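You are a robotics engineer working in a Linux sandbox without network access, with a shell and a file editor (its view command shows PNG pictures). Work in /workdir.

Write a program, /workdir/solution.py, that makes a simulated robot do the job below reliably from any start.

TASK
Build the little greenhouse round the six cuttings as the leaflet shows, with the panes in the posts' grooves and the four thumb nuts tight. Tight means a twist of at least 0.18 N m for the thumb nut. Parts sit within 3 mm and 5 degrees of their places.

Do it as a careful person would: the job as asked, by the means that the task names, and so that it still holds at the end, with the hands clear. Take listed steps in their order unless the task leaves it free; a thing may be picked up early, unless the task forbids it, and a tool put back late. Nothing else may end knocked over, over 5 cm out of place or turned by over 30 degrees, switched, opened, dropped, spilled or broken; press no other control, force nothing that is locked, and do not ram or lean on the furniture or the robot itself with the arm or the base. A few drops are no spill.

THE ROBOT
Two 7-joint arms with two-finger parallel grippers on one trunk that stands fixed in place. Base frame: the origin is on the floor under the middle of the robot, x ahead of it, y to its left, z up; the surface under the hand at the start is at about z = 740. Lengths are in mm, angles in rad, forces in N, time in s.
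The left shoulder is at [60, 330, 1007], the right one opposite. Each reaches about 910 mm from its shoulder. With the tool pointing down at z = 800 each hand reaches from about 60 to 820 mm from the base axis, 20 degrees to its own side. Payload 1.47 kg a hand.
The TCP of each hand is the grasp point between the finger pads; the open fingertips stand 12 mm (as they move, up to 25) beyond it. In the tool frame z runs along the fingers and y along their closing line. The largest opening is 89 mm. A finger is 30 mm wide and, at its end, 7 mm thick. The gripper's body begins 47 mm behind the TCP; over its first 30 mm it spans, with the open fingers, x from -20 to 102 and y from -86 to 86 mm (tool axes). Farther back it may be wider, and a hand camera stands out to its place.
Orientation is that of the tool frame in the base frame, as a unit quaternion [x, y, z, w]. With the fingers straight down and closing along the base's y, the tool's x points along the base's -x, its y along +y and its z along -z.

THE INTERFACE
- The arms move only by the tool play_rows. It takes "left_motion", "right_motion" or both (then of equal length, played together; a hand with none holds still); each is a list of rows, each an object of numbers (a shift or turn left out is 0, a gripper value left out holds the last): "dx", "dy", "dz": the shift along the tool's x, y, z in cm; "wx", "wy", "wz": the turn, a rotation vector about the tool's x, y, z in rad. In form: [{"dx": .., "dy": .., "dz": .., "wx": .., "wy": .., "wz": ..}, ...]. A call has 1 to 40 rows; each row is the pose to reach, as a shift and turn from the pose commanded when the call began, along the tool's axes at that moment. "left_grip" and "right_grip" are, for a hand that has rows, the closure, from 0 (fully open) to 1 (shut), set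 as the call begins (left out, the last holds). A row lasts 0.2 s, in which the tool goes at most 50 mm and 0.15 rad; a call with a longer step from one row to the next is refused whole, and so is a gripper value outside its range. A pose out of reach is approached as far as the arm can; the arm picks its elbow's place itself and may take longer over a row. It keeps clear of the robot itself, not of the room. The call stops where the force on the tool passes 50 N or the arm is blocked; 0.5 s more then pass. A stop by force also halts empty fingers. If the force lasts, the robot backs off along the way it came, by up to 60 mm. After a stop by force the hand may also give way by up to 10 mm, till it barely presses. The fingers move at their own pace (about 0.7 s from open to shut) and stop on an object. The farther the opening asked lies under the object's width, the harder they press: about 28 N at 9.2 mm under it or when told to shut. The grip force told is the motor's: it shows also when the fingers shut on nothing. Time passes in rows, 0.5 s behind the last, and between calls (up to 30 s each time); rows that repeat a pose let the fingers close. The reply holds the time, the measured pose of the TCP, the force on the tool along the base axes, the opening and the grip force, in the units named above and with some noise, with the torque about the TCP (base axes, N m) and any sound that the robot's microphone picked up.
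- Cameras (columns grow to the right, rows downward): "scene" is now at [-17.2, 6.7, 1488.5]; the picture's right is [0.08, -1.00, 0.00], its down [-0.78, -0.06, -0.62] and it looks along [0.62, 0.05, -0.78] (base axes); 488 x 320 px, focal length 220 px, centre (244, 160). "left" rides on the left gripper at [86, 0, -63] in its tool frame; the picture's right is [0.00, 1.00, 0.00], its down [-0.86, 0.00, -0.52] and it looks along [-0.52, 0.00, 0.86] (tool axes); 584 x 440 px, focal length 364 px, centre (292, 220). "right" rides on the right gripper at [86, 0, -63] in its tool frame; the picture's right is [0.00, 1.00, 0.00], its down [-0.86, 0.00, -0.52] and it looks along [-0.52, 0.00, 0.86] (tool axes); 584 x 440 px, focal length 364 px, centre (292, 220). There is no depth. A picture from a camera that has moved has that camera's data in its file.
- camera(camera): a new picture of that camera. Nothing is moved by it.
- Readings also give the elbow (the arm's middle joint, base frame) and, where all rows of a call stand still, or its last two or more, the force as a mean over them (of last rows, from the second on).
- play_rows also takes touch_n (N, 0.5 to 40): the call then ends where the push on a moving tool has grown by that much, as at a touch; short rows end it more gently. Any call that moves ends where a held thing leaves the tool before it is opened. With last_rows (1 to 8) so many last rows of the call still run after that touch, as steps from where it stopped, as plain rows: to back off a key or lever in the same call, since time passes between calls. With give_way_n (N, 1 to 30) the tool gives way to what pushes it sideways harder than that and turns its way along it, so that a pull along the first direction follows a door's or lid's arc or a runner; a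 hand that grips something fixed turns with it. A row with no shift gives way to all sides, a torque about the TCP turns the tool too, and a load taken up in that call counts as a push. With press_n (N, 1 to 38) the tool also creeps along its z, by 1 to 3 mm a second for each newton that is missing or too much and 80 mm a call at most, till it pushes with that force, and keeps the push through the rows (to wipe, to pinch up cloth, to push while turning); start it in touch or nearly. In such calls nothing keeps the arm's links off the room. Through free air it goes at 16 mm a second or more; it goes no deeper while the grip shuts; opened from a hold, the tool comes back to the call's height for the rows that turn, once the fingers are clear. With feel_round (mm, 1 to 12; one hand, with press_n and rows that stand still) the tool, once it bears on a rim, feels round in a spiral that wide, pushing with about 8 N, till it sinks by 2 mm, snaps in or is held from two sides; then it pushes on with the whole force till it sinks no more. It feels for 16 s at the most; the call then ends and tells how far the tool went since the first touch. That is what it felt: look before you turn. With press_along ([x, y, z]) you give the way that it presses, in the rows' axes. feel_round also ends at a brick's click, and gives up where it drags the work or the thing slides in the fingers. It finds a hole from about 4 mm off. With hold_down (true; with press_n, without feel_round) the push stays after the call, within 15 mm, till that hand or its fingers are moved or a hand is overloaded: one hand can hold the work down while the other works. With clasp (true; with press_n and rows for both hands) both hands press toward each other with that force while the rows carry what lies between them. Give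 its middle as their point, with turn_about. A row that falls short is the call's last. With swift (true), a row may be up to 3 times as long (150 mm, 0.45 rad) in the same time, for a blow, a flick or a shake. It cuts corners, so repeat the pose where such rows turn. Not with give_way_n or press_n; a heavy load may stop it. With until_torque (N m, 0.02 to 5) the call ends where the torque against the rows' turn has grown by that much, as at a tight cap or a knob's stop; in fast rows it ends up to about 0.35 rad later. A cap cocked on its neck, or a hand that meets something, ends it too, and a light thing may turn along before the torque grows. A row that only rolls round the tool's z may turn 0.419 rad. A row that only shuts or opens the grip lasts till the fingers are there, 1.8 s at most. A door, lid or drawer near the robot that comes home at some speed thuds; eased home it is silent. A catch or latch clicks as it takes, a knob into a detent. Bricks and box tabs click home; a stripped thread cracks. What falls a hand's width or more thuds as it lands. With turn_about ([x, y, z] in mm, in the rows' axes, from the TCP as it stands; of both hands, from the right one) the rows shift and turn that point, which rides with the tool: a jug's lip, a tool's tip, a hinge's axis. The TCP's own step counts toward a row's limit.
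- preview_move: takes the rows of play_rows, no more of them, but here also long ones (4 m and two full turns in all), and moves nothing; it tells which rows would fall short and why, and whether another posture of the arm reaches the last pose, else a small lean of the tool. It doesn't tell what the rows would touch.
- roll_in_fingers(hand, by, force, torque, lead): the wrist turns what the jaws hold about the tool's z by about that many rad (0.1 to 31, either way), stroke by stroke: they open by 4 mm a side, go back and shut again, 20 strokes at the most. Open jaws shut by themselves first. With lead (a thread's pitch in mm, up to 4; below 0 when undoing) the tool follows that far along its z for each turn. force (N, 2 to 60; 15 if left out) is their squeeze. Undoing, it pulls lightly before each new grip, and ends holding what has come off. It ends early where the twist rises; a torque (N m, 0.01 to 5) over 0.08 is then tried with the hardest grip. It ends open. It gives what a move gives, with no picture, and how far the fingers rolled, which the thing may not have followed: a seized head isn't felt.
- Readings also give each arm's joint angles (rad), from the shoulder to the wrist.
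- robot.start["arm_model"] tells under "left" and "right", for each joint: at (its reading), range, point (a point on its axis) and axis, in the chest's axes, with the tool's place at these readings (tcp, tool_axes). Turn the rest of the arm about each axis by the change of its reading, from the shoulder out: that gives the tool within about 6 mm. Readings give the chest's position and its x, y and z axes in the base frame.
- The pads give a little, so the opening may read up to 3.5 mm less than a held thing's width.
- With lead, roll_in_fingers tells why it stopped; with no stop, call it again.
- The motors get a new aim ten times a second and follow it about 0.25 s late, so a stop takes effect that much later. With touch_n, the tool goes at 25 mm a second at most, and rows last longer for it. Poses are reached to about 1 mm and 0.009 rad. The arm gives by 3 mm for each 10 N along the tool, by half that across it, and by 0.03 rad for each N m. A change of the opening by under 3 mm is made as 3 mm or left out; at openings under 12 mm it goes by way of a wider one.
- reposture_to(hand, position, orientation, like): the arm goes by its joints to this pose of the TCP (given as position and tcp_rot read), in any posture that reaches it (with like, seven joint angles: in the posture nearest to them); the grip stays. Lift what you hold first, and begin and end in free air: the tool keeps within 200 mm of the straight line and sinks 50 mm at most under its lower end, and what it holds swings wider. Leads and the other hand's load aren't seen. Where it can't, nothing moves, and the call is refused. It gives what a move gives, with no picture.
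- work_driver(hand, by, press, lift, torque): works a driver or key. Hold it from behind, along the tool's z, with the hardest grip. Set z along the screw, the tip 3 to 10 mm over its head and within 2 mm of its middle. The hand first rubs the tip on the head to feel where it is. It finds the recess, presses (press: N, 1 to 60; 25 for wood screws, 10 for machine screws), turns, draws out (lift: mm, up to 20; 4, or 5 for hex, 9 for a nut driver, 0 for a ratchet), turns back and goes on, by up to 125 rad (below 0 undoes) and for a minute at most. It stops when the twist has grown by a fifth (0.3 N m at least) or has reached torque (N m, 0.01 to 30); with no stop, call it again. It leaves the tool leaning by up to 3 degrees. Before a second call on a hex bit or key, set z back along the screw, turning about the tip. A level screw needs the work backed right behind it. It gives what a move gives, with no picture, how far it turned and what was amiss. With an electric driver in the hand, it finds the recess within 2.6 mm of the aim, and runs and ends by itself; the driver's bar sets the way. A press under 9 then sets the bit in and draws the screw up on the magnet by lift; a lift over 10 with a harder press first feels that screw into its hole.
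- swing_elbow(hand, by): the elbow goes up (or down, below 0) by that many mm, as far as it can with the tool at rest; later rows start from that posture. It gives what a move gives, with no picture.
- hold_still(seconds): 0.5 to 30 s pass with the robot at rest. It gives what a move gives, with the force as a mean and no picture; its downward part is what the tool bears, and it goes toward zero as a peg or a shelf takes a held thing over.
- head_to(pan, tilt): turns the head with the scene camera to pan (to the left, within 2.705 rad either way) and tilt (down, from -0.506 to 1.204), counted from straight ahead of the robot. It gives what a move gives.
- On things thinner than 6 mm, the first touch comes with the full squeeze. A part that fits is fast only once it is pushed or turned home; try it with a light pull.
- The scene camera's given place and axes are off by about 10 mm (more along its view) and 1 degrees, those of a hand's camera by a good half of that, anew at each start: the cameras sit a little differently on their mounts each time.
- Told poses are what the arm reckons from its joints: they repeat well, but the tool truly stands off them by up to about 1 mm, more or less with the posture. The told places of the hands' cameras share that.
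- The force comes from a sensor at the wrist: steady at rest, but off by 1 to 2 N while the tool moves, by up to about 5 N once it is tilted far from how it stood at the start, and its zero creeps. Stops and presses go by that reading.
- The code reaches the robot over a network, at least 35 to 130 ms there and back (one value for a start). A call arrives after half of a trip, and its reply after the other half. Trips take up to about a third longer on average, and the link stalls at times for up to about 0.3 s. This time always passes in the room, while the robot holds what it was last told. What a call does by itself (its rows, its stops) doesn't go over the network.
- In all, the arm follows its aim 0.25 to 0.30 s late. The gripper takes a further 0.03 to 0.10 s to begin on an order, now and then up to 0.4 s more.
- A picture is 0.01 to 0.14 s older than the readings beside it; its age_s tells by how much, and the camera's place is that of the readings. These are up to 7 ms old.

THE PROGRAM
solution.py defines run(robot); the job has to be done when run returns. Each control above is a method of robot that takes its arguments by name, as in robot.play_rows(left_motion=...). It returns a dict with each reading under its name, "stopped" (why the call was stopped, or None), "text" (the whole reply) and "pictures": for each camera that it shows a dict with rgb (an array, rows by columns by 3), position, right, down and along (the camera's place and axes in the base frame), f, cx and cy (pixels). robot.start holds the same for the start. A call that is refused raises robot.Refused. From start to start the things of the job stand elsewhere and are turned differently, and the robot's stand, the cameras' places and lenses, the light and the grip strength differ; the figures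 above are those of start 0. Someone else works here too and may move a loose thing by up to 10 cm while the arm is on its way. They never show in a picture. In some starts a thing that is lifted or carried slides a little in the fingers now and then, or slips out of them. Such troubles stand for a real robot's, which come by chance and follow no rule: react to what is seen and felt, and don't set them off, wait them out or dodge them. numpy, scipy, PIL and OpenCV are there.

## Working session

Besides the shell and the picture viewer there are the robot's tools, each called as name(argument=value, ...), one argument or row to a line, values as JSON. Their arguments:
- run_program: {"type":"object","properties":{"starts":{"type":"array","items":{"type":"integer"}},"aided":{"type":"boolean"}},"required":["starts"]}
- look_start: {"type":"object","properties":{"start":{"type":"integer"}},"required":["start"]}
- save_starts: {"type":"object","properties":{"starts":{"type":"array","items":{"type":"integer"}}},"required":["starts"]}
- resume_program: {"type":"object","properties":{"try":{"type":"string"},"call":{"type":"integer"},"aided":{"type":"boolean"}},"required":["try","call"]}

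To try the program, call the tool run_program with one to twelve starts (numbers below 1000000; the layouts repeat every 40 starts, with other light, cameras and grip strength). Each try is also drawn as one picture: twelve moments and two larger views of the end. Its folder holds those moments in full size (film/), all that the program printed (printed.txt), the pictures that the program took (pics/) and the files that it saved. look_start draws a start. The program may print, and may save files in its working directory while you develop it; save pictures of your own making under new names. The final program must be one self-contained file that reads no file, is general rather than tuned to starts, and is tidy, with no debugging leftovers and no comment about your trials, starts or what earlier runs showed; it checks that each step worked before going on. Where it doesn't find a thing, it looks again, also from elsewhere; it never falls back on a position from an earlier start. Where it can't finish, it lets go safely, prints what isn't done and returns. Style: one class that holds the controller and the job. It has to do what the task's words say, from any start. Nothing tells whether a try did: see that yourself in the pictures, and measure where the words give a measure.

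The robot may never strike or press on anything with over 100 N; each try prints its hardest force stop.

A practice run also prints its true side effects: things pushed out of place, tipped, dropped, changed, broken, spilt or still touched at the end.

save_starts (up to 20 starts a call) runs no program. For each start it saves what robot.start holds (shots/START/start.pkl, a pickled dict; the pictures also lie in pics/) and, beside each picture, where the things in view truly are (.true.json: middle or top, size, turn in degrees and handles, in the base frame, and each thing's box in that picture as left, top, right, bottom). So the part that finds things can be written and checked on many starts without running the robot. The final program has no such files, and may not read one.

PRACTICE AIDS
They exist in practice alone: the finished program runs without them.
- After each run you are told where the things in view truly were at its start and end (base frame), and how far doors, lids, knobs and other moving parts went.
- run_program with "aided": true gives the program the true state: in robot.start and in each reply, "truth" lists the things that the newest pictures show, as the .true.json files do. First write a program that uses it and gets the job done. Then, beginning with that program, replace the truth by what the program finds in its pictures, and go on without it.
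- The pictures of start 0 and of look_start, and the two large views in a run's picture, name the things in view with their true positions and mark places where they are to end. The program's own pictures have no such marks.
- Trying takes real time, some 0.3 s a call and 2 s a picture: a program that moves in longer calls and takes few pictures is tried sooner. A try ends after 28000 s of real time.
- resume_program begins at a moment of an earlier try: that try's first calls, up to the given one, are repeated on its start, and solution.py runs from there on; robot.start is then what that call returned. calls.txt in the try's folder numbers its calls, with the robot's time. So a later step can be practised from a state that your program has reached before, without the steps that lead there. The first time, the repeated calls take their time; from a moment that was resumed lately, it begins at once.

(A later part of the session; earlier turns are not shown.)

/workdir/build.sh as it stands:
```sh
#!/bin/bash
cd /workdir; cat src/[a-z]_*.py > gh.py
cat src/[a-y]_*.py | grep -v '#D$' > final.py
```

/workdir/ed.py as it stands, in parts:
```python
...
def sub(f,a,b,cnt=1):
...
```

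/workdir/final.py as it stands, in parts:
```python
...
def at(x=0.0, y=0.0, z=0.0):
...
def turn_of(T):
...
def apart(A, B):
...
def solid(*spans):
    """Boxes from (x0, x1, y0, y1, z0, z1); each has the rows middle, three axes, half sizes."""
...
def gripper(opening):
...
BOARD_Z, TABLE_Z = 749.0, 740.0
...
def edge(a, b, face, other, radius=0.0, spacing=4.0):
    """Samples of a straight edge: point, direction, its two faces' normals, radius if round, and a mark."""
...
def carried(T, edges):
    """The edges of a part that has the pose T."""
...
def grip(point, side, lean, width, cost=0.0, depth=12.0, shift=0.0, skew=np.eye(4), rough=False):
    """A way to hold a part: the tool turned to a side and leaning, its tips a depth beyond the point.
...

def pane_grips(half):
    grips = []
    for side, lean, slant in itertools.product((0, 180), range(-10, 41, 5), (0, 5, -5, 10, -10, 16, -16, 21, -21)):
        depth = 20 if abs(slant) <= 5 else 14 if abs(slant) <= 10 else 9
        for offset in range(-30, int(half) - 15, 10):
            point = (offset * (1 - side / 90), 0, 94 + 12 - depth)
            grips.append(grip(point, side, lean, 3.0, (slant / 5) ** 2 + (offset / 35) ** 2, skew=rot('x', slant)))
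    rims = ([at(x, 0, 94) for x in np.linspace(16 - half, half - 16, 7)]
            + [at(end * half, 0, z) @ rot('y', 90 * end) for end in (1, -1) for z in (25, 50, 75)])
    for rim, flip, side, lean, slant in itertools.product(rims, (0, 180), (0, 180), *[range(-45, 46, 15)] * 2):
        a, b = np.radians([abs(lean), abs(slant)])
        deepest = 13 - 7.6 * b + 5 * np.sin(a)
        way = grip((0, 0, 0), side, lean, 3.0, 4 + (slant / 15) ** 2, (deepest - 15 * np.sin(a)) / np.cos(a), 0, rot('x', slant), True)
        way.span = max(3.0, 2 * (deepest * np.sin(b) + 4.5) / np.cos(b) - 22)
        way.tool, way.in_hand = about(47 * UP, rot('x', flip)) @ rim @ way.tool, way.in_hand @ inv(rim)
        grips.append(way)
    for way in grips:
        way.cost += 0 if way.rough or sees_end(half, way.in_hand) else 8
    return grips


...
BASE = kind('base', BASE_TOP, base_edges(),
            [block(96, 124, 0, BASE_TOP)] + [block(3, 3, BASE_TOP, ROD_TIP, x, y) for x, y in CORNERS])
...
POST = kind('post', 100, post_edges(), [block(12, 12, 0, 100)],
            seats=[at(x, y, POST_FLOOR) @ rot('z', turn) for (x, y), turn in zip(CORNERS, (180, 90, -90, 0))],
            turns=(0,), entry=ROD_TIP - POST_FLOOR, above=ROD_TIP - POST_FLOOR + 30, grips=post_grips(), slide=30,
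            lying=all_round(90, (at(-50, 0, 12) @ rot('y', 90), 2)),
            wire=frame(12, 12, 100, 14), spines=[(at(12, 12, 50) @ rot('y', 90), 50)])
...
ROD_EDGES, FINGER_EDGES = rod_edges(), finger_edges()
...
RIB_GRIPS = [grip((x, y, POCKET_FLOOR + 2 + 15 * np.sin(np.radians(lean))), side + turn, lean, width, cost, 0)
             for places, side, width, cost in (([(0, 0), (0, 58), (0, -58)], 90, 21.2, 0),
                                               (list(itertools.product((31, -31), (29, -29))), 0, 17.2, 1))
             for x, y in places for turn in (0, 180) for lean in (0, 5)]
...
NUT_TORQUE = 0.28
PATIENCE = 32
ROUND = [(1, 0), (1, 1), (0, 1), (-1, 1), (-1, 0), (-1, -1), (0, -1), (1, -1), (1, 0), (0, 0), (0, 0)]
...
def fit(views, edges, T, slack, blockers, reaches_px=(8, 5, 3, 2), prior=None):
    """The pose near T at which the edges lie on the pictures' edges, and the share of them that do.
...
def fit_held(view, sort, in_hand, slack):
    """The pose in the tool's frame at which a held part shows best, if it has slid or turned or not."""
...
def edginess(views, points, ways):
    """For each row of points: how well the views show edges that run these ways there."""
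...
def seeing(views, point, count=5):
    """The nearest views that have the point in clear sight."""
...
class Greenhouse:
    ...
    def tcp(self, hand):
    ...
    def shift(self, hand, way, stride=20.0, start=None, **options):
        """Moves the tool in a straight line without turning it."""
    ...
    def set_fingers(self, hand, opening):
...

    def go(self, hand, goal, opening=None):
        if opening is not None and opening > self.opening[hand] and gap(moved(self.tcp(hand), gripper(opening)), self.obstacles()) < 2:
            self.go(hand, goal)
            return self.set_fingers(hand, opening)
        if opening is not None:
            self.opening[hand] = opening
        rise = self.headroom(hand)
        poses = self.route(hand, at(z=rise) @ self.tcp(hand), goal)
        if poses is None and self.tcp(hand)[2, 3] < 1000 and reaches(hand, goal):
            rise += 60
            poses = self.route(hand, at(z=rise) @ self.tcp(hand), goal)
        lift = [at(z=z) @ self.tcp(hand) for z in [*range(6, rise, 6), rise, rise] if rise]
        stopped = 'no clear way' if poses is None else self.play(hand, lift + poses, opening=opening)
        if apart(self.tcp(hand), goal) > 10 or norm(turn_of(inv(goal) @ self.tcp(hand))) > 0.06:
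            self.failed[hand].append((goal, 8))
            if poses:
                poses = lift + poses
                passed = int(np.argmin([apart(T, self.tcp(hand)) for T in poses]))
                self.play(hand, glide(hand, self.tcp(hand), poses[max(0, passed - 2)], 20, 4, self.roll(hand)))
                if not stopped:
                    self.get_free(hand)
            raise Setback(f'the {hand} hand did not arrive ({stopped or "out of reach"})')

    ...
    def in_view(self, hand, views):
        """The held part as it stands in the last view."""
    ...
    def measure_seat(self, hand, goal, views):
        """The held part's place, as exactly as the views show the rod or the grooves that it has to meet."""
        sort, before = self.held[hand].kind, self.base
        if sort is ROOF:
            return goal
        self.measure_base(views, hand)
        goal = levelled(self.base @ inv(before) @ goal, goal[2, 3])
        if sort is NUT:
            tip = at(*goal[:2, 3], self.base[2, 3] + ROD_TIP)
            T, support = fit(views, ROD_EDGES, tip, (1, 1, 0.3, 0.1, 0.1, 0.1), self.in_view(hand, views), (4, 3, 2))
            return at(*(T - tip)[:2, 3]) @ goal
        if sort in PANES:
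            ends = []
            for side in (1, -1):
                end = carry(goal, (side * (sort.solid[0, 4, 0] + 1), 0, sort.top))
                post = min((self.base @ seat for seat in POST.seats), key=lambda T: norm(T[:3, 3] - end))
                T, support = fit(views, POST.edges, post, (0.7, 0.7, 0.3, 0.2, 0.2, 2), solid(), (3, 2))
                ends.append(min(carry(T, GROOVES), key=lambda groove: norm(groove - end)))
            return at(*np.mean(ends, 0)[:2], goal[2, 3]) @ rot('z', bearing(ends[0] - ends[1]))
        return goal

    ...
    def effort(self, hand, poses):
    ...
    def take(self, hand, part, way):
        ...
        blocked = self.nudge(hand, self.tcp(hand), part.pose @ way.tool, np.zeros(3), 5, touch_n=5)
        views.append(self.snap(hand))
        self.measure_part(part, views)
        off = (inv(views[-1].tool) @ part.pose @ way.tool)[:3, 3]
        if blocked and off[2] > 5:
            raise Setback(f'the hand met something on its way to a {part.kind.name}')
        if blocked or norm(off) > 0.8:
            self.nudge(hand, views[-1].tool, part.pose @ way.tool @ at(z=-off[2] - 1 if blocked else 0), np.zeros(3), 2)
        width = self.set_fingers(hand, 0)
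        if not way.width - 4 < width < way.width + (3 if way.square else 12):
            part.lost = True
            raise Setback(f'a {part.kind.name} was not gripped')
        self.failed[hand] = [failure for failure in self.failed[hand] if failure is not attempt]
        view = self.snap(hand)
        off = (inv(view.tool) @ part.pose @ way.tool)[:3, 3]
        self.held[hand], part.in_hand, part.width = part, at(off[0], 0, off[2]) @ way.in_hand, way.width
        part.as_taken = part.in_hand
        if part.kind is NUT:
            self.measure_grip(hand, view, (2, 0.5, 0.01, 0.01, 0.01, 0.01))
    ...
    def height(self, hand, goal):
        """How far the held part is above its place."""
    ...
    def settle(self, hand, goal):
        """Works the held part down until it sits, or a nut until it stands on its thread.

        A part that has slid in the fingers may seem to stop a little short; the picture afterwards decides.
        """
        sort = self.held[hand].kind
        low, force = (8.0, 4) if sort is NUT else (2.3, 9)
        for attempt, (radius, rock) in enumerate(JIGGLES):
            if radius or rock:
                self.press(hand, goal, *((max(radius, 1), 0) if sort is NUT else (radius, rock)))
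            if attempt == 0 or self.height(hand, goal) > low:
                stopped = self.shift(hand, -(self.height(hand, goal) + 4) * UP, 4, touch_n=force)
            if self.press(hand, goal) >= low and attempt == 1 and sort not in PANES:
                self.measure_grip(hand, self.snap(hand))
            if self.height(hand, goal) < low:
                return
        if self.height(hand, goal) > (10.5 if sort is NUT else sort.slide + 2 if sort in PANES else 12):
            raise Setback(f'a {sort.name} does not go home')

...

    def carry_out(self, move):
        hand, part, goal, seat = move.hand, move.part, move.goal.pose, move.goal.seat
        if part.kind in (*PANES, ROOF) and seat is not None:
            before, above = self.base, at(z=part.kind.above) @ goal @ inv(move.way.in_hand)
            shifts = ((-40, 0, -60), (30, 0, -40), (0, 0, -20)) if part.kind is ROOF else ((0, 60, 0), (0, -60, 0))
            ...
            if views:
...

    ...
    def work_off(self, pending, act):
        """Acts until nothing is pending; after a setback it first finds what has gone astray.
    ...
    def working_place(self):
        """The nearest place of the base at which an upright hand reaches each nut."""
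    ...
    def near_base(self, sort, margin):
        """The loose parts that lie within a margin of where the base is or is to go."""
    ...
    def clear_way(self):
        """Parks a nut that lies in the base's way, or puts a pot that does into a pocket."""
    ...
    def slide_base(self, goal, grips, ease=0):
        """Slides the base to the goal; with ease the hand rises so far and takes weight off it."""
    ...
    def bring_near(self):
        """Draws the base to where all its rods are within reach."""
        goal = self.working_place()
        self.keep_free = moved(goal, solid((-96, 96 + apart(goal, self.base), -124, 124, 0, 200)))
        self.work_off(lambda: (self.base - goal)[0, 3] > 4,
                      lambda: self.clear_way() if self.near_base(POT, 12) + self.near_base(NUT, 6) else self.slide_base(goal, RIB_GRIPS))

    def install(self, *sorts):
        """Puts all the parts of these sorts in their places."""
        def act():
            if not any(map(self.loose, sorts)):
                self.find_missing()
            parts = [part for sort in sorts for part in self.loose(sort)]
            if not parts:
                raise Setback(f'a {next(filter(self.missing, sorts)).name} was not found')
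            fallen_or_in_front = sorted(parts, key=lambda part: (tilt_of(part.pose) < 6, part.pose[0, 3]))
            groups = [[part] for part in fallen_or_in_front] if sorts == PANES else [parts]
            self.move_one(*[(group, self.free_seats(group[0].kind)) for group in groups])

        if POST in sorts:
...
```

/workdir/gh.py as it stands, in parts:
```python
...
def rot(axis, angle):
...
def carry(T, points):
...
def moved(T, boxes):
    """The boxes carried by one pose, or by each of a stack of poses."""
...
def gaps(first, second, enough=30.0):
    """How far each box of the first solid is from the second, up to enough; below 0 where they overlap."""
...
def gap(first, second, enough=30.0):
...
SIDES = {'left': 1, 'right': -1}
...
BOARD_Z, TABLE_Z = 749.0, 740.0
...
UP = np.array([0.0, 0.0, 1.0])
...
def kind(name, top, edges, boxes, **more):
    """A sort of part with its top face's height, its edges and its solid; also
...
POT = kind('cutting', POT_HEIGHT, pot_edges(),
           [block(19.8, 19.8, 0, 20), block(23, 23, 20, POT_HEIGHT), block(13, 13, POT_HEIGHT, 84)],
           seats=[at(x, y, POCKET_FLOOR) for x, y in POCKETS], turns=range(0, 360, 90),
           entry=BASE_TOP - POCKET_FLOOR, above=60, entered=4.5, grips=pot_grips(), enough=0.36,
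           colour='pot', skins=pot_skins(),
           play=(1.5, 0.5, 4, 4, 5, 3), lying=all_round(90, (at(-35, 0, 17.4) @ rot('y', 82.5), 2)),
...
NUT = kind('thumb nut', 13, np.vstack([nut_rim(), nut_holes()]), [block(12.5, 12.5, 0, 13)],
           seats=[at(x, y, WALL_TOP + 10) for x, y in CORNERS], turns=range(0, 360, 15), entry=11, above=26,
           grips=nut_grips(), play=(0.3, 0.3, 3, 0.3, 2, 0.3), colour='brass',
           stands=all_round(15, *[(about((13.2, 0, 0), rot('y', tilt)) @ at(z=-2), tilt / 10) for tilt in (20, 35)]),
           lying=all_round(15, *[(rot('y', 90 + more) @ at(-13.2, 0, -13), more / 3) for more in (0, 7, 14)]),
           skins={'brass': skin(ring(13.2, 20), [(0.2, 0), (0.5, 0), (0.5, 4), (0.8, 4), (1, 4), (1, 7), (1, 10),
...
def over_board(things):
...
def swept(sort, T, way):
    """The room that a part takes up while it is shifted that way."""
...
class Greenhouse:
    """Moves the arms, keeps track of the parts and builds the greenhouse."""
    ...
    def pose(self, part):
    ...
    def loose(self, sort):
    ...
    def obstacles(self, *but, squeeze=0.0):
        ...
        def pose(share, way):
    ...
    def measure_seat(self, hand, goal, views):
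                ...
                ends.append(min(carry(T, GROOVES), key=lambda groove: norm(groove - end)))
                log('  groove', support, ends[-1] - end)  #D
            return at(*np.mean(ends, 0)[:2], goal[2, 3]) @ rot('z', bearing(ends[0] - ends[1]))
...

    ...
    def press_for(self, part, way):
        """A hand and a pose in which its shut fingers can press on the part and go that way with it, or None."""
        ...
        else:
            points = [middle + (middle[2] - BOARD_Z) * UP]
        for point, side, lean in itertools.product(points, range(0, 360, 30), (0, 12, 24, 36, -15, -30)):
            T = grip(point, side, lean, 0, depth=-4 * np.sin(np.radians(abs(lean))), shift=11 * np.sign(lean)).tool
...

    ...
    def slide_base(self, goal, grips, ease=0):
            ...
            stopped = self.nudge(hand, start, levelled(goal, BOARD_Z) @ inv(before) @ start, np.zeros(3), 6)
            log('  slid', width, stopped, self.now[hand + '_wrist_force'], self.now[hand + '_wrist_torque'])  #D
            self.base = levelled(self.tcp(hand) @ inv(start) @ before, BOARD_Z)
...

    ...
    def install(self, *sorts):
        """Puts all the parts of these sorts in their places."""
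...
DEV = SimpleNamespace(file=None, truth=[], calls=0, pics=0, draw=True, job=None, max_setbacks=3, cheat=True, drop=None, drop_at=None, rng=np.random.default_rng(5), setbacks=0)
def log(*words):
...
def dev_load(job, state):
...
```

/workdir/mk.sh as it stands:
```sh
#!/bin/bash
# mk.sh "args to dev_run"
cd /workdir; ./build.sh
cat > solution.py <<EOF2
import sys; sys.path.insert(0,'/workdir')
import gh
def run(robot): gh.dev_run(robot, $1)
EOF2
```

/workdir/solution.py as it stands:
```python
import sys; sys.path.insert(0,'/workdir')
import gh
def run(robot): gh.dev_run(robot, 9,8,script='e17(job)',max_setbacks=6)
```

```bash
cd /workdir; for f in runs/059_*/log.txt; do echo $f; grep -E "TEST" -A400 $f | grep -E "TEST|TRUE|drawn|move|SETB|shut|Error" | cut -c1-160; done
```

```text
runs/059_start417/log.txt
51 93s TEST False [0.3 -0.95 0.]
56 114s TRUE [([867.0, -163.0, 791.0], 121.0, 0)]
runs/059_start420/log.txt
66 126s TEST True [0.77 -0.64 0.]
72 136s TRUE [([805.0, -388.0, 791.0], -76.0, 0)]
runs/059_start426/log.txt
80 151s TEST True [0.79 -0.62 0.]
85 161s TRUE [([813.0, -202.0, 791.0], -45.0, 0)]
runs/059_start429/log.txt
65 123s TEST True [0.79 -0.62 0.]
71 132s TRUE [([911.0, -332.0, 791.0], -33.0, 0)]
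runs/059_start436/log.txt
77 155s TEST True [0.4 -0.92 0.]
82 165s TRUE [([762.0, -344.0, 791.0], -166.0, 0)]
```

```bash
cd /workdir; grep -E "^(21[5-9]|22[0-5]) " runs/057_start420/log.txt | cut -c1-100; cat >> exp.py <<'EOF'

def e18(job):
    job.now=job.robot.start
    part=job.loose(POT)[0]; part.pose[:2,3]=(779,-349); part.lost=job.upset=True; part.parked=0
    job.opening={h:job.now[h+'_grip_width'] for h in SIDES}
    job.install(POT)
EOF
./mk.sh "9,8,state='/workdir/runs/057_start420/end.pkl',script='e18(job)',max_setbacks=4"; sed -i 's/^PATIENCE = 32/PATIENCE = 6/' gh.py; sed -n 218,226p runs/057_start420/calls.txt | cut -c1-150
```

```text
216 377s  enter None 5.65 [-0.1, -0.1, -0.7]
217 378s  touched None -0.35 [-1.0, -0.8, 4.8]
218 380s  press 0 0 -0.45 [-1. 0. -0.1] [0.7, -0.2, 2.6]
221 383s  base 0.72 [0.1 0.1 0.2] [565.55 -86.4 748.22] -0.06
221 383s  confirm cutting 0.69 [-0.12 1.53 0.68] [0.13 -0.3 0.25] err [0.3 -0.9 -0.2] yaw 0 tilt 0/0
225 429s  drawn [-25. -43.3 0.] [795.7 -349.7 817.7] [-23.2 -41.9 0.1] 29.97 [1.6, 1.1, 4.3]
218 379.9 s play_rows
219 381.1 s play_rows
220 382.7 s play_rows
221 382.7 s camera
222 418.3 s play_rows
223 422.3 s play_rows
224 425.3 s play_rows
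225 428.9 s play_rows
226 430.7 s play_rows
```

resume_program(
  try="057_start420",
  call=221,
  aided=true,
)

```text
start 420: the program ran to its end; ended at 466 s after 30 calls; force stops 1, the hardest at 60 N; side effects: none; picture: runs/060_start420/film.png
truly, at the start (base frame, mm): cocoon cutting middle [424.0, -66.0, 791.0], turned 130.0 degrees; cocoon cutting middle [380.0, -396.0, 791.0], turned -75.0 degrees; cocoon cutting middle [458.0, -565.0, 785.0], turned 51.0 degrees; cocoon cutting middle [768.0, -355.0, 791.0], turned -70.0 degrees; cocoon cutting middle [435.0, -262.0, 791.0], turned 17.0 degrees; cocoon cutting middle [461.0, -385.0, 791.0], turned 106.0 degrees; corner post middle [430.0, 320.0, 799.0], turned 0.0 degrees; corner post middle [430.0, 258.0, 799.0], turned -180.0 degrees; corner post middle [430.0, 196.0, 799.0], turned -90.0 degrees; corner post middle [430.0, 134.0, 799.0], turned 90.0 degrees; long pane middle [685.0, -385.0, 796.0], turned -90.0 degrees; long pane middle [640.0, -385.0, 796.0], turned -90.0 degrees; short pane middle [595.0, -385.0, 796.0], turned -90.0 degrees; short pane middle [550.0, -385.0, 796.0], turned -90.0 degrees; greenhouse roof middle [585.0, 300.0, 765.0], turned 89.0 degrees; thumb nut middle [373.0, -225.0, 755.0], turned -70.0 degrees
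truly, at the end (base frame, mm): cocoon cutting middle [530.0, -81.0, 805.0], turned 177.0 degrees; cocoon cutting middle [587.0, -140.0, 805.0], turned -3.0 degrees; cocoon cutting middle [604.0, 9.0, 794.0], turned 146.0 degrees; cocoon cutting middle [810.0, -311.0, 774.0], turned -68.0 degrees; cocoon cutting middle [590.0, -83.0, 805.0], turned -4.0 degrees; cocoon cutting middle [531.0, -21.0, 805.0], turned 177.0 degrees; corner post middle [430.0, 320.0, 799.0], turned 0.0 degrees; corner post middle [430.0, 258.0, 799.0], turned -180.0 degrees; corner post middle [430.0, 196.0, 799.0], turned -90.0 degrees; corner post middle [430.0, 134.0, 799.0], turned 90.0 degrees; long pane middle [685.0, -385.0, 796.0], turned -90.0 degrees; long pane middle [640.0, -385.0, 796.0], turned -90.0 degrees; short pane middle [595.0, -385.0, 796.0], turned -90.0 degrees; short pane middle [550.0, -385.0, 796.0], turned -90.0 degrees; greenhouse roof middle [585.0, 300.0, 765.0], turned 89.0 degrees; thumb nut middle [373.0, -225.0, 755.0], turned -70.0 degrees
Setback: no hand can take the next part
Setback: no hand can take the next part
FAILED RuntimeError('too many: no hand can take the next part')
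calls 1592
```

```bash
cd /workdir; for f in runs/060_*/log.txt; do echo $f; cat $f | grep -E "TEST|TRUE|drawn|move|SETB|shut|Error|confirm" | cut -c1-160; done
```

```text
runs/060_start420/log.txt
1566 387s TRUE [([810.0, -311.0, 774.0], -68.0, 83)]
1588 428s SETBACK no hand can take the next part
1592 465s SETBACK no hand can take the next part
    self.move_one(*[(group, self.free_seats(group[0].kind)) for group in groups])
  File "/workdir/gh.py", line 2363, in move_one
    raise RuntimeError('too many: %s' % trouble)
RuntimeError: too many: no hand can take the next part
```

```bash
cd /workdir; cut -c1-140 runs/060_start420/log.txt | head -14; cat > t42.py <<'EOF'
from z import *
import time
class R: start={}; Refused=Exception
job=Greenhouse(R); dev_load(job,'runs/060_start420/end.pkl')
part=job.loose(POT)[0]; print(part.pose)
print(job.fixtures[0], gap(moved(part.pose,POT.solid),job.fixtures[:1]))
for k in range(0,360,45):
    way=30*rot('z',k)[:3,0]
    room = gaps(swept(part.kind, part.pose, way), over_board(job.obstacles(part)), 45).reshape(-1, len(part.kind.solid)).min(1)
    print(k,room,job.press_for(part,way) is not None)
EOF
python3 t42.py; grep -n "def survey_board" -A40 src/c_sight.py | tail -22; ls runs/060_start420/pics | tail -12
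```

```text
1566 387s  base 0.65 [-5.72 3.22 -0.13] [559.64 -83.04 748.01] -3.28
1566 387s TRUE [([810.0, -311.0, 774.0], -68.0, 83)]
1588 428s  study cutting 5 [227.36 -241.96 38.83] 0.47 0.36
1588 428s  add cutting True [211.53 -244.39 19.79] 82.63 err [-0.1 -1.1 -0.8] yaw 0 tilt 83/83
1588 428s SETBACK no hand can take the next part
1592 465s  base 0.65 [0.05 0. 0.23] [559.69 -83.04 748.24] -3.25
1592 465s SETBACK no hand can take the next part
Traceback (most recent call last):
  File "/workdir/gh.py", line 2342, in work_off
    act()
    ~~~^^
  File "/workdir/gh.py", line 2433, in act
    self.move_one(*[(group, self.free_seats(group[0].kind)) for group in groups])
    ~~~~~~~~~~~~~^^^^^^^^^^^^^^^^^^^^^^^^^^^^^^^^^^^^^^^^^^^^^^^^^^^^^^^^^^^^^^^^
[[   0.38    0.09    0.92  771.16]
 [  -0.92    0.12    0.36 -327.43]
 [  -0.08   -0.99    0.13  767.8 ]
 [   0.      0.      0.      1.  ]]
[[823.62 -86.29 824.71]
 [  0.94   0.    -0.34]
 [  0.     1.     0.  ]
 [  0.34   0.     0.94]
 [ 76.   216.   127.5 ]] -18.98036740874761
0 [-18.98 -18.98 -18.98 -18.98 -18.98] False
45 [-18.98 -24.28 -29.59 -34.89 -40.19] False
90 [-18.98 -26.48 -33.98 -41.48 -48.98] False
135 [-18.98 -24.28 -29.59 -34.89 -40.19] False
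180 [-18.98 -18.98 -18.98 -18.98 -18.98] False
225 [-18.98 -13.68  -8.37  -3.07   2.23] False
270 [-18.98 -11.48  -3.98   3.52  11.02] False
315 [-18.98 -13.68  -8.37  -3.07   2.23] False
509:def survey_board(views, base):
510-    """The board's lowest and highest corner, and the solid that the leaflet behind the base takes up."""
511-    pitch, corner = 4.0, base[:3, 3] - (400, 700, 0)
512-    share = colour_map(views, 'board', corner, (200, 350), pitch)
513-    blue = cv2.morphologyEx((share > 0.5).astype(np.uint8), cv2.MORPH_OPEN, np.ones((5, 5)))
514-    labels = cv2.connectedComponents(blue, connectivity=4)[1]
515-    board = labels == np.bincount(labels[50:150, 100:250].ravel())[1:].argmax() + 1
516-    rows, columns = (np.nonzero(board.sum(axis) > 15)[0] for axis in (1, 0))
517-    low, high = (corner[:2] + pitch * np.array([rows[k], columns[k]]) for k in (0, -1))
518-    foot = 125 + np.argmax(share[127:, 150:200].mean(1) < 0.4)
519-    strip = np.nonzero(board[foot + 5:foot + 12].mean(0) > 0.5)[0]
520-    right, left = strip[strip < 175].max(initial=100), strip[strip > 175].min(initial=250)
521-    leaning = at(corner[0] + pitch * foot, corner[1], BOARD_Z) @ rot('y', LEAFLET_LEAN)
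522-    low[0] = fit(views, brink_edges(), at(low[0], base[1, 3], BOARD_Z), (4, 0.01, 0.3, 0.01, 0.01, 0.3), solid())[0][0, 3]
523-    return low, high, moved(leaning, solid((-2, 150, pitch * right, pitch * left, -20, LEAFLET_HEIGHT)))
278_right.json
278_right.png
280_right.json
280_right.png
282_right.json
282_right.png
284_right.json
284_right.png
287_right.json
287_right.png
289_right.json
289_right.png
```

```bash
cd /workdir; cat > t39.py <<'EOF'
from ed import *
sub(J,'''            points = [middle + (middle[2] - BOARD_Z) * UP]
''','''            shares = (0.5,) if part.kind is NUT else (0.5, 0.2, 0.8)
            points = [point + (point[2] - BOARD_Z) * UP for point in carry(part.pose, np.outer(shares, part.kind.top * UP))]
''',1)
sub(J,"(0, 12, 24, 36, -15, -30)):","(0, 12, 24, 36, 48, -15, -30)):",1)
EOF
python3 t39.py; ./build.sh; python3 t42.py | tail -8
```

```text
0 [-18.98 -18.98 -18.98 -18.98 -18.98] False
45 [-18.98 -24.28 -29.59 -34.89 -40.19] False
90 [-18.98 -26.48 -33.98 -41.48 -48.98] False
135 [-18.98 -24.28 -29.59 -34.89 -40.19] False
180 [-18.98 -18.98 -18.98 -18.98 -18.98] False
225 [-18.98 -13.68  -8.37  -3.07   2.23] False
270 [-18.98 -11.48  -3.98   3.52  11.02] False
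315 [-18.98 -13.68  -8.37  -3.07   2.23] False
```

```bash
cd /workdir; python3 m.py 60:420 278 282 289
```

```text
(no output)
```

View /workdir/v/a.png

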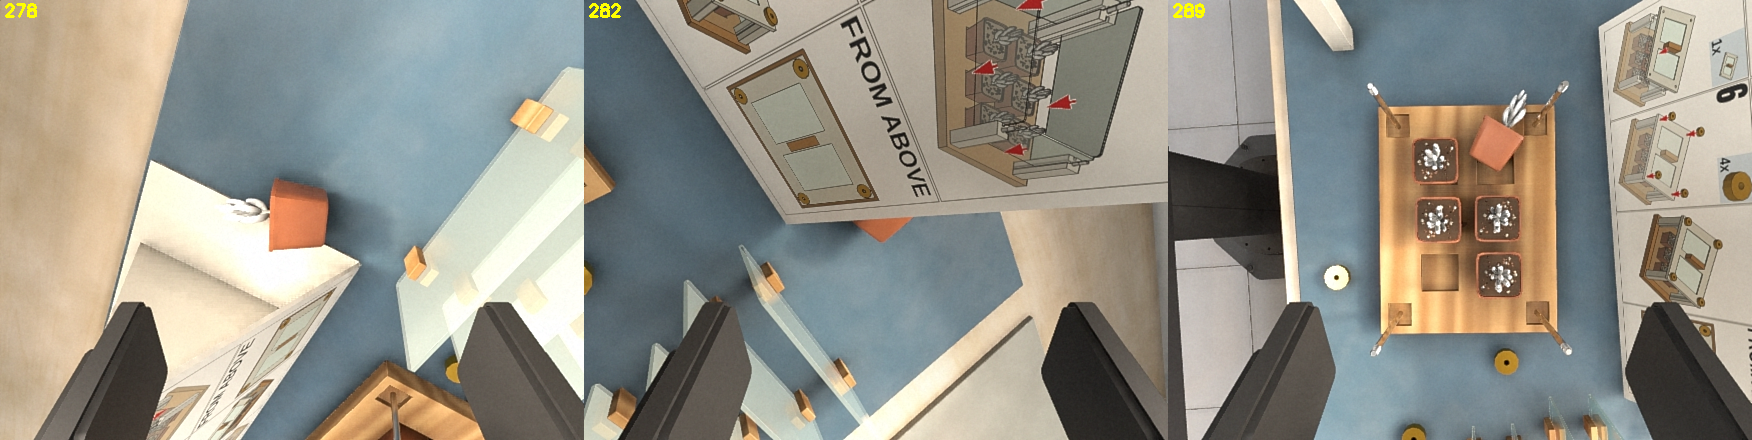

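```bash
cd /workdir; ./build.sh; cat > lint.py <<'EOF'
import ast,re,collections,builtins,symtable
src=open('final.py').read(); tree=ast.parse(src)
names=collections.Counter(re.findall(r'[A-Za-z_]\w*',src))
defs=[n.name for n in ast.walk(tree) if isinstance(n,(ast.FunctionDef,ast.ClassDef))]
top=[t.id for n in tree.body if isinstance(n,ast.Assign) for tt in n.targets for t in ast.walk(tt) if isinstance(t,ast.Name)]
print('unused',[d for d in defs+top if names[d]<2])
for f in ast.walk(tree):
    if isinstance(f,ast.FunctionDef):
        st={n.id for n in ast.walk(f) if isinstance(n,ast.Name) and isinstance(n.ctx,ast.Store)}|{a.arg for a in f.args.args}
        ld={n.id for n in ast.walk(f) if isinstance(n,ast.Name) and isinstance(n.ctx,ast.Load)}
        u=st-ld-{'_','self'}
        if u: print('unused local',f.name,u)
g={}; exec(compile(src,'final','exec'),g)
def walk(t):
    for s in t.get_symbols():
        if s.is_global() and s.is_referenced() and s.get_name() not in g and not hasattr(builtins,s.get_name()): print('undefined',t.get_name(),s.get_name())
    for c in t.get_children(): walk(c)
walk(symtable.symtable(src,'f','exec'))
attrs=set(re.findall(r'self\.(\w+)\(',src)); print('no method',[a for a in attrs if not hasattr(g['Greenhouse'],a)])
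L=src.split('\n'); print(len(L),'lines; long:',[(i+1,len(l)) for i,l in enumerate(L) if len(l)>130])
print('over120',sum(len(l)>120 for l in L))
print(re.findall(r'.*(?:log\(\'|DEV|dev_|#D|truth).*',src))
print('no doc',[f.name for f in ast.walk(tree) if isinstance(f,ast.FunctionDef) and not ast.get_docstring(f) and f.end_lineno-f.lineno>9])
EOF
python3 lint.py
```

```text
unused ['__init__']
unused local measure_grip {'support'}
unused local measure_seat {'support'}
unused local settle {'stopped'}
unused local slide_base {'width'}
undefined top hand
undefined top side
undefined top x
undefined top y
undefined top turn
undefined top tilt
undefined top more
undefined top places
undefined top width
undefined top cost
undefined top lean
undefined top aside
no method []
2440 lines; long: [(398, 135), (507, 135), (1047, 132), (1390, 135), (1662, 131), (2334, 136), (2377, 137)]
over120 55
[]
no doc ['pane_grips', '__init__', 'go', 'carry_out', 'ways']
```

```bash
cd /workdir; for n in 398 507 1047 1390 1662 2334 2377; do sed -n ${n}p final.py; done; grep -n "fit_held" src/*.py; grep -n "#" final.py | grep -v "# ---" | head -20
```

```text
    return np.vstack([edge((0, -430, z), (0, 430, z), face, (-1, 0, 0), spacing=8) for z, face in ((0, UP), (TABLE_Z - BOARD_Z, -UP))])
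        way = grip((0, 0, 0), side, lean, 3.0, 4 + (slant / 15) ** 2, (deepest - 15 * np.sin(a)) / np.cos(a), 0, rot('x', slant), True)
            scores = edginess(seeing(views, (a + b) / 2), sort.wire[:, :3] @ axes + poses[:, None, :3, 3], sort.wire[:, 3:6] @ axes)
        if opening is not None and opening > self.opening[hand] and gap(moved(self.tcp(hand), gripper(opening)), self.obstacles()) < 2:
        return np.vstack([BASE.edges] + [carried(part.seat, part.kind.edges)[::3] for part in self.parts if part.seat is not None])
        options = [(way.cost + self.effort(hand, np.array([T @ way.tool @ at(z=z) for T in (self.base, goal) for z in (0, -90)])).sum(),
                      lambda: self.clear_way() if self.near_base(POT, 12) + self.near_base(NUT, 6) else self.slide_base(goal, RIB_GRIPS))
src/c_sight.py:129:def fit_held(view, sort, in_hand, slack):
src/e_job.py:508:        T, support = fit_held(view, part.kind, part.in_hand, slack or part.kind.play)
162:DOWN = np.diag([1.0, -1.0, -1.0, 1.0])       # fingers down, with the hand's camera on the far side
164:LENS = at(86.2, 0, -63.3) @ rot('y', -SLANT) @ rot('z', 90)       # a hand's camera in the tool's frame
166:NADIR = rot('z', -90) @ DOWN                 # a camera that looks down, with the far side on top
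```

```bash
cd /workdir; cat > t39.py <<'EOF'
from ed import *
sub(B,'''    return np.vstack([edge((0, -430, z), (0, 430, z), face, (-1, 0, 0), spacing=8) for z, face in ((0, UP), (TABLE_Z - BOARD_Z, -UP))])''',
'''    return np.vstack([edge((0, -430, z), (0, 430, z), face, (-1, 0, 0), spacing=8)
                      for z, face in ((0, UP), (TABLE_Z - BOARD_Z, -UP))])''',1)
sub(B,'''        way = grip((0, 0, 0), side, lean, 3.0, 4 + (slant / 15) ** 2, (deepest - 15 * np.sin(a)) / np.cos(a), 0, rot('x', slant), True)''',
'''        depth = (deepest - 15 * np.sin(a)) / np.cos(a)
        way = grip((0, 0, 0), side, lean, 3.0, 4 + (slant / 15) ** 2, depth, 0, rot('x', slant), True)''',1)
sub(B,'''def pane_grips(half):
''','''def pane_grips(half):
    """Ways to hold a pane by its faces: from its top, and roughly from any rim if it has fallen."""
''',1)
sub(C,'''            scores = edginess(seeing(views, (a + b) / 2), sort.wire[:, :3] @ axes + poses[:, None, :3, 3], sort.wire[:, 3:6] @ axes)''',
'''            points = sort.wire[:, :3] @ axes + poses[:, None, :3, 3]
            scores = edginess(seeing(views, (a + b) / 2), points, sort.wire[:, 3:6] @ axes)''',1)
sub(J,'''    def go(self, hand, goal, opening=None):
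        if opening is not None and opening > self.opening[hand] and gap(moved(self.tcp(hand), gripper(opening)), self.obstacles()) < 2:
''','''    def go(self, hand, goal, opening=None):
        """Takes the tool to the goal by a clear way; the fingers open on the way if there is room for that."""
        wider = opening is not None and opening > self.opening[hand]
        if wider and gap(moved(self.tcp(hand), gripper(opening)), self.obstacles()) < 2:
''',1)
sub(J,'''        return np.vstack([BASE.edges] + [carried(part.seat, part.kind.edges)[::3] for part in self.parts if part.seat is not None])''',
'''        seated = [part for part in self.parts if part.seat is not None]
        return np.vstack([BASE.edges] + [carried(part.seat, part.kind.edges)[::3] for part in seated])''',1)
sub(J,'''        options = [(way.cost + self.effort(hand, np.array([T @ way.tool @ at(z=z) for T in (self.base, goal) for z in (0, -90)])).sum(),
                    hand, way) for hand in SIDES for way in grips]
''','''        ends = [np.array([T @ way.tool @ at(z=z) for T in (self.base, goal) for z in (0, -90)]) for way in grips]
        options = [(way.cost + self.effort(hand, poses).sum(), hand, way) for hand in SIDES for way, poses in zip(grips, ends)]
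''',1)
sub(J,'''        goal = self.working_place()
        self.keep_free = moved(goal, solid((-96, 96 + apart(goal, self.base), -124, 124, 0, 200)))
        self.work_off(lambda: (self.base - goal)[0, 3] > 4,
                      lambda: self.clear_way() if self.near_base(POT, 12) + self.near_base(NUT, 6) else self.slide_base(goal, RIB_GRIPS))
''','''        def act():
            if self.near_base(POT, 12) + self.near_base(NUT, 6):
                self.clear_way()
            else:
                self.slide_base(goal, RIB_GRIPS)

        goal = self.working_place()
        self.keep_free = moved(goal, solid((-96, 96 + apart(goal, self.base), -124, 124, 0, 200)))
        self.work_off(lambda: (self.base - goal)[0, 3] > 4, act)
''',1)
sub(J,'''        T, support = fit_held(view, part.kind, part.in_hand, slack or part.kind.play)
        log('  grip', part.kind.name, support, (T @ inv(part.in_hand))[:3, 3], np.degrees(turn_of(T @ inv(part.in_hand))))  #D
        part.in_hand = T
''','''        old = part.in_hand  #D
        part.in_hand = fit_held(view, part.kind, part.in_hand, slack or part.kind.play)[0]
        log('  grip', part.kind.name, (part.in_hand @ inv(old))[:3, 3], np.degrees(turn_of(part.in_hand @ inv(old))))  #D
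''',1)
sub(J,'''            T, support = fit(views, ROD_EDGES, tip, (1, 1, 0.3, 0.1, 0.1, 0.1), self.in_view(hand, views), (4, 3, 2))
            log('  rod', support, (T - tip)[:3, 3])  #D''','''            T = fit(views, ROD_EDGES, tip, (1, 1, 0.3, 0.1, 0.1, 0.1), self.in_view(hand, views), (4, 3, 2))[0]
            log('  rod', (T - tip)[:3, 3])  #D''',1)
sub(J,'''                T, support = fit(views, POST.edges, post, (0.7, 0.7, 0.3, 0.2, 0.2, 2), solid(), (3, 2))''','''                T = fit(views, POST.edges, post, (0.7, 0.7, 0.3, 0.2, 0.2, 2), solid(), (3, 2))[0]''',1)
sub(J,"log('  groove', support, ends","log('  groove', ends",1)
sub(J,'''                stopped = self.shift(hand, -(self.height(hand, goal) + 4) * UP, 4, touch_n=force)
                log('  touched', stopped, self''','''                self.shift(hand, -(self.height(hand, goal) + 4) * UP, 4, touch_n=force)
                log('  touched', self''',1)
sub(J,'''        width = self.set_fingers(hand, 0)
        self.shift(hand, ease * UP)
''','''        self.set_fingers(hand, 0)
        self.shift(hand, ease * UP)
''',1)
sub(J,"log('  slid', width, stopped","log('  slid', stopped",1)
sub(J,'''    def carry_out(self, move):
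''','''    def carry_out(self, move):
        """Takes the part and parks or seats it; before a pane or the roof, the empty hand has a look at the base."""
''',1)
EOF
python3 t39.py; ./build.sh; python3 lint.py | grep -v "undefined top"; cp final.py solution.py; cp final.py final_a.py
```

```text
unused ['__init__']
no method []
2452 lines; long: []
over120 49
[]
no doc ['__init__', 'ways']
```

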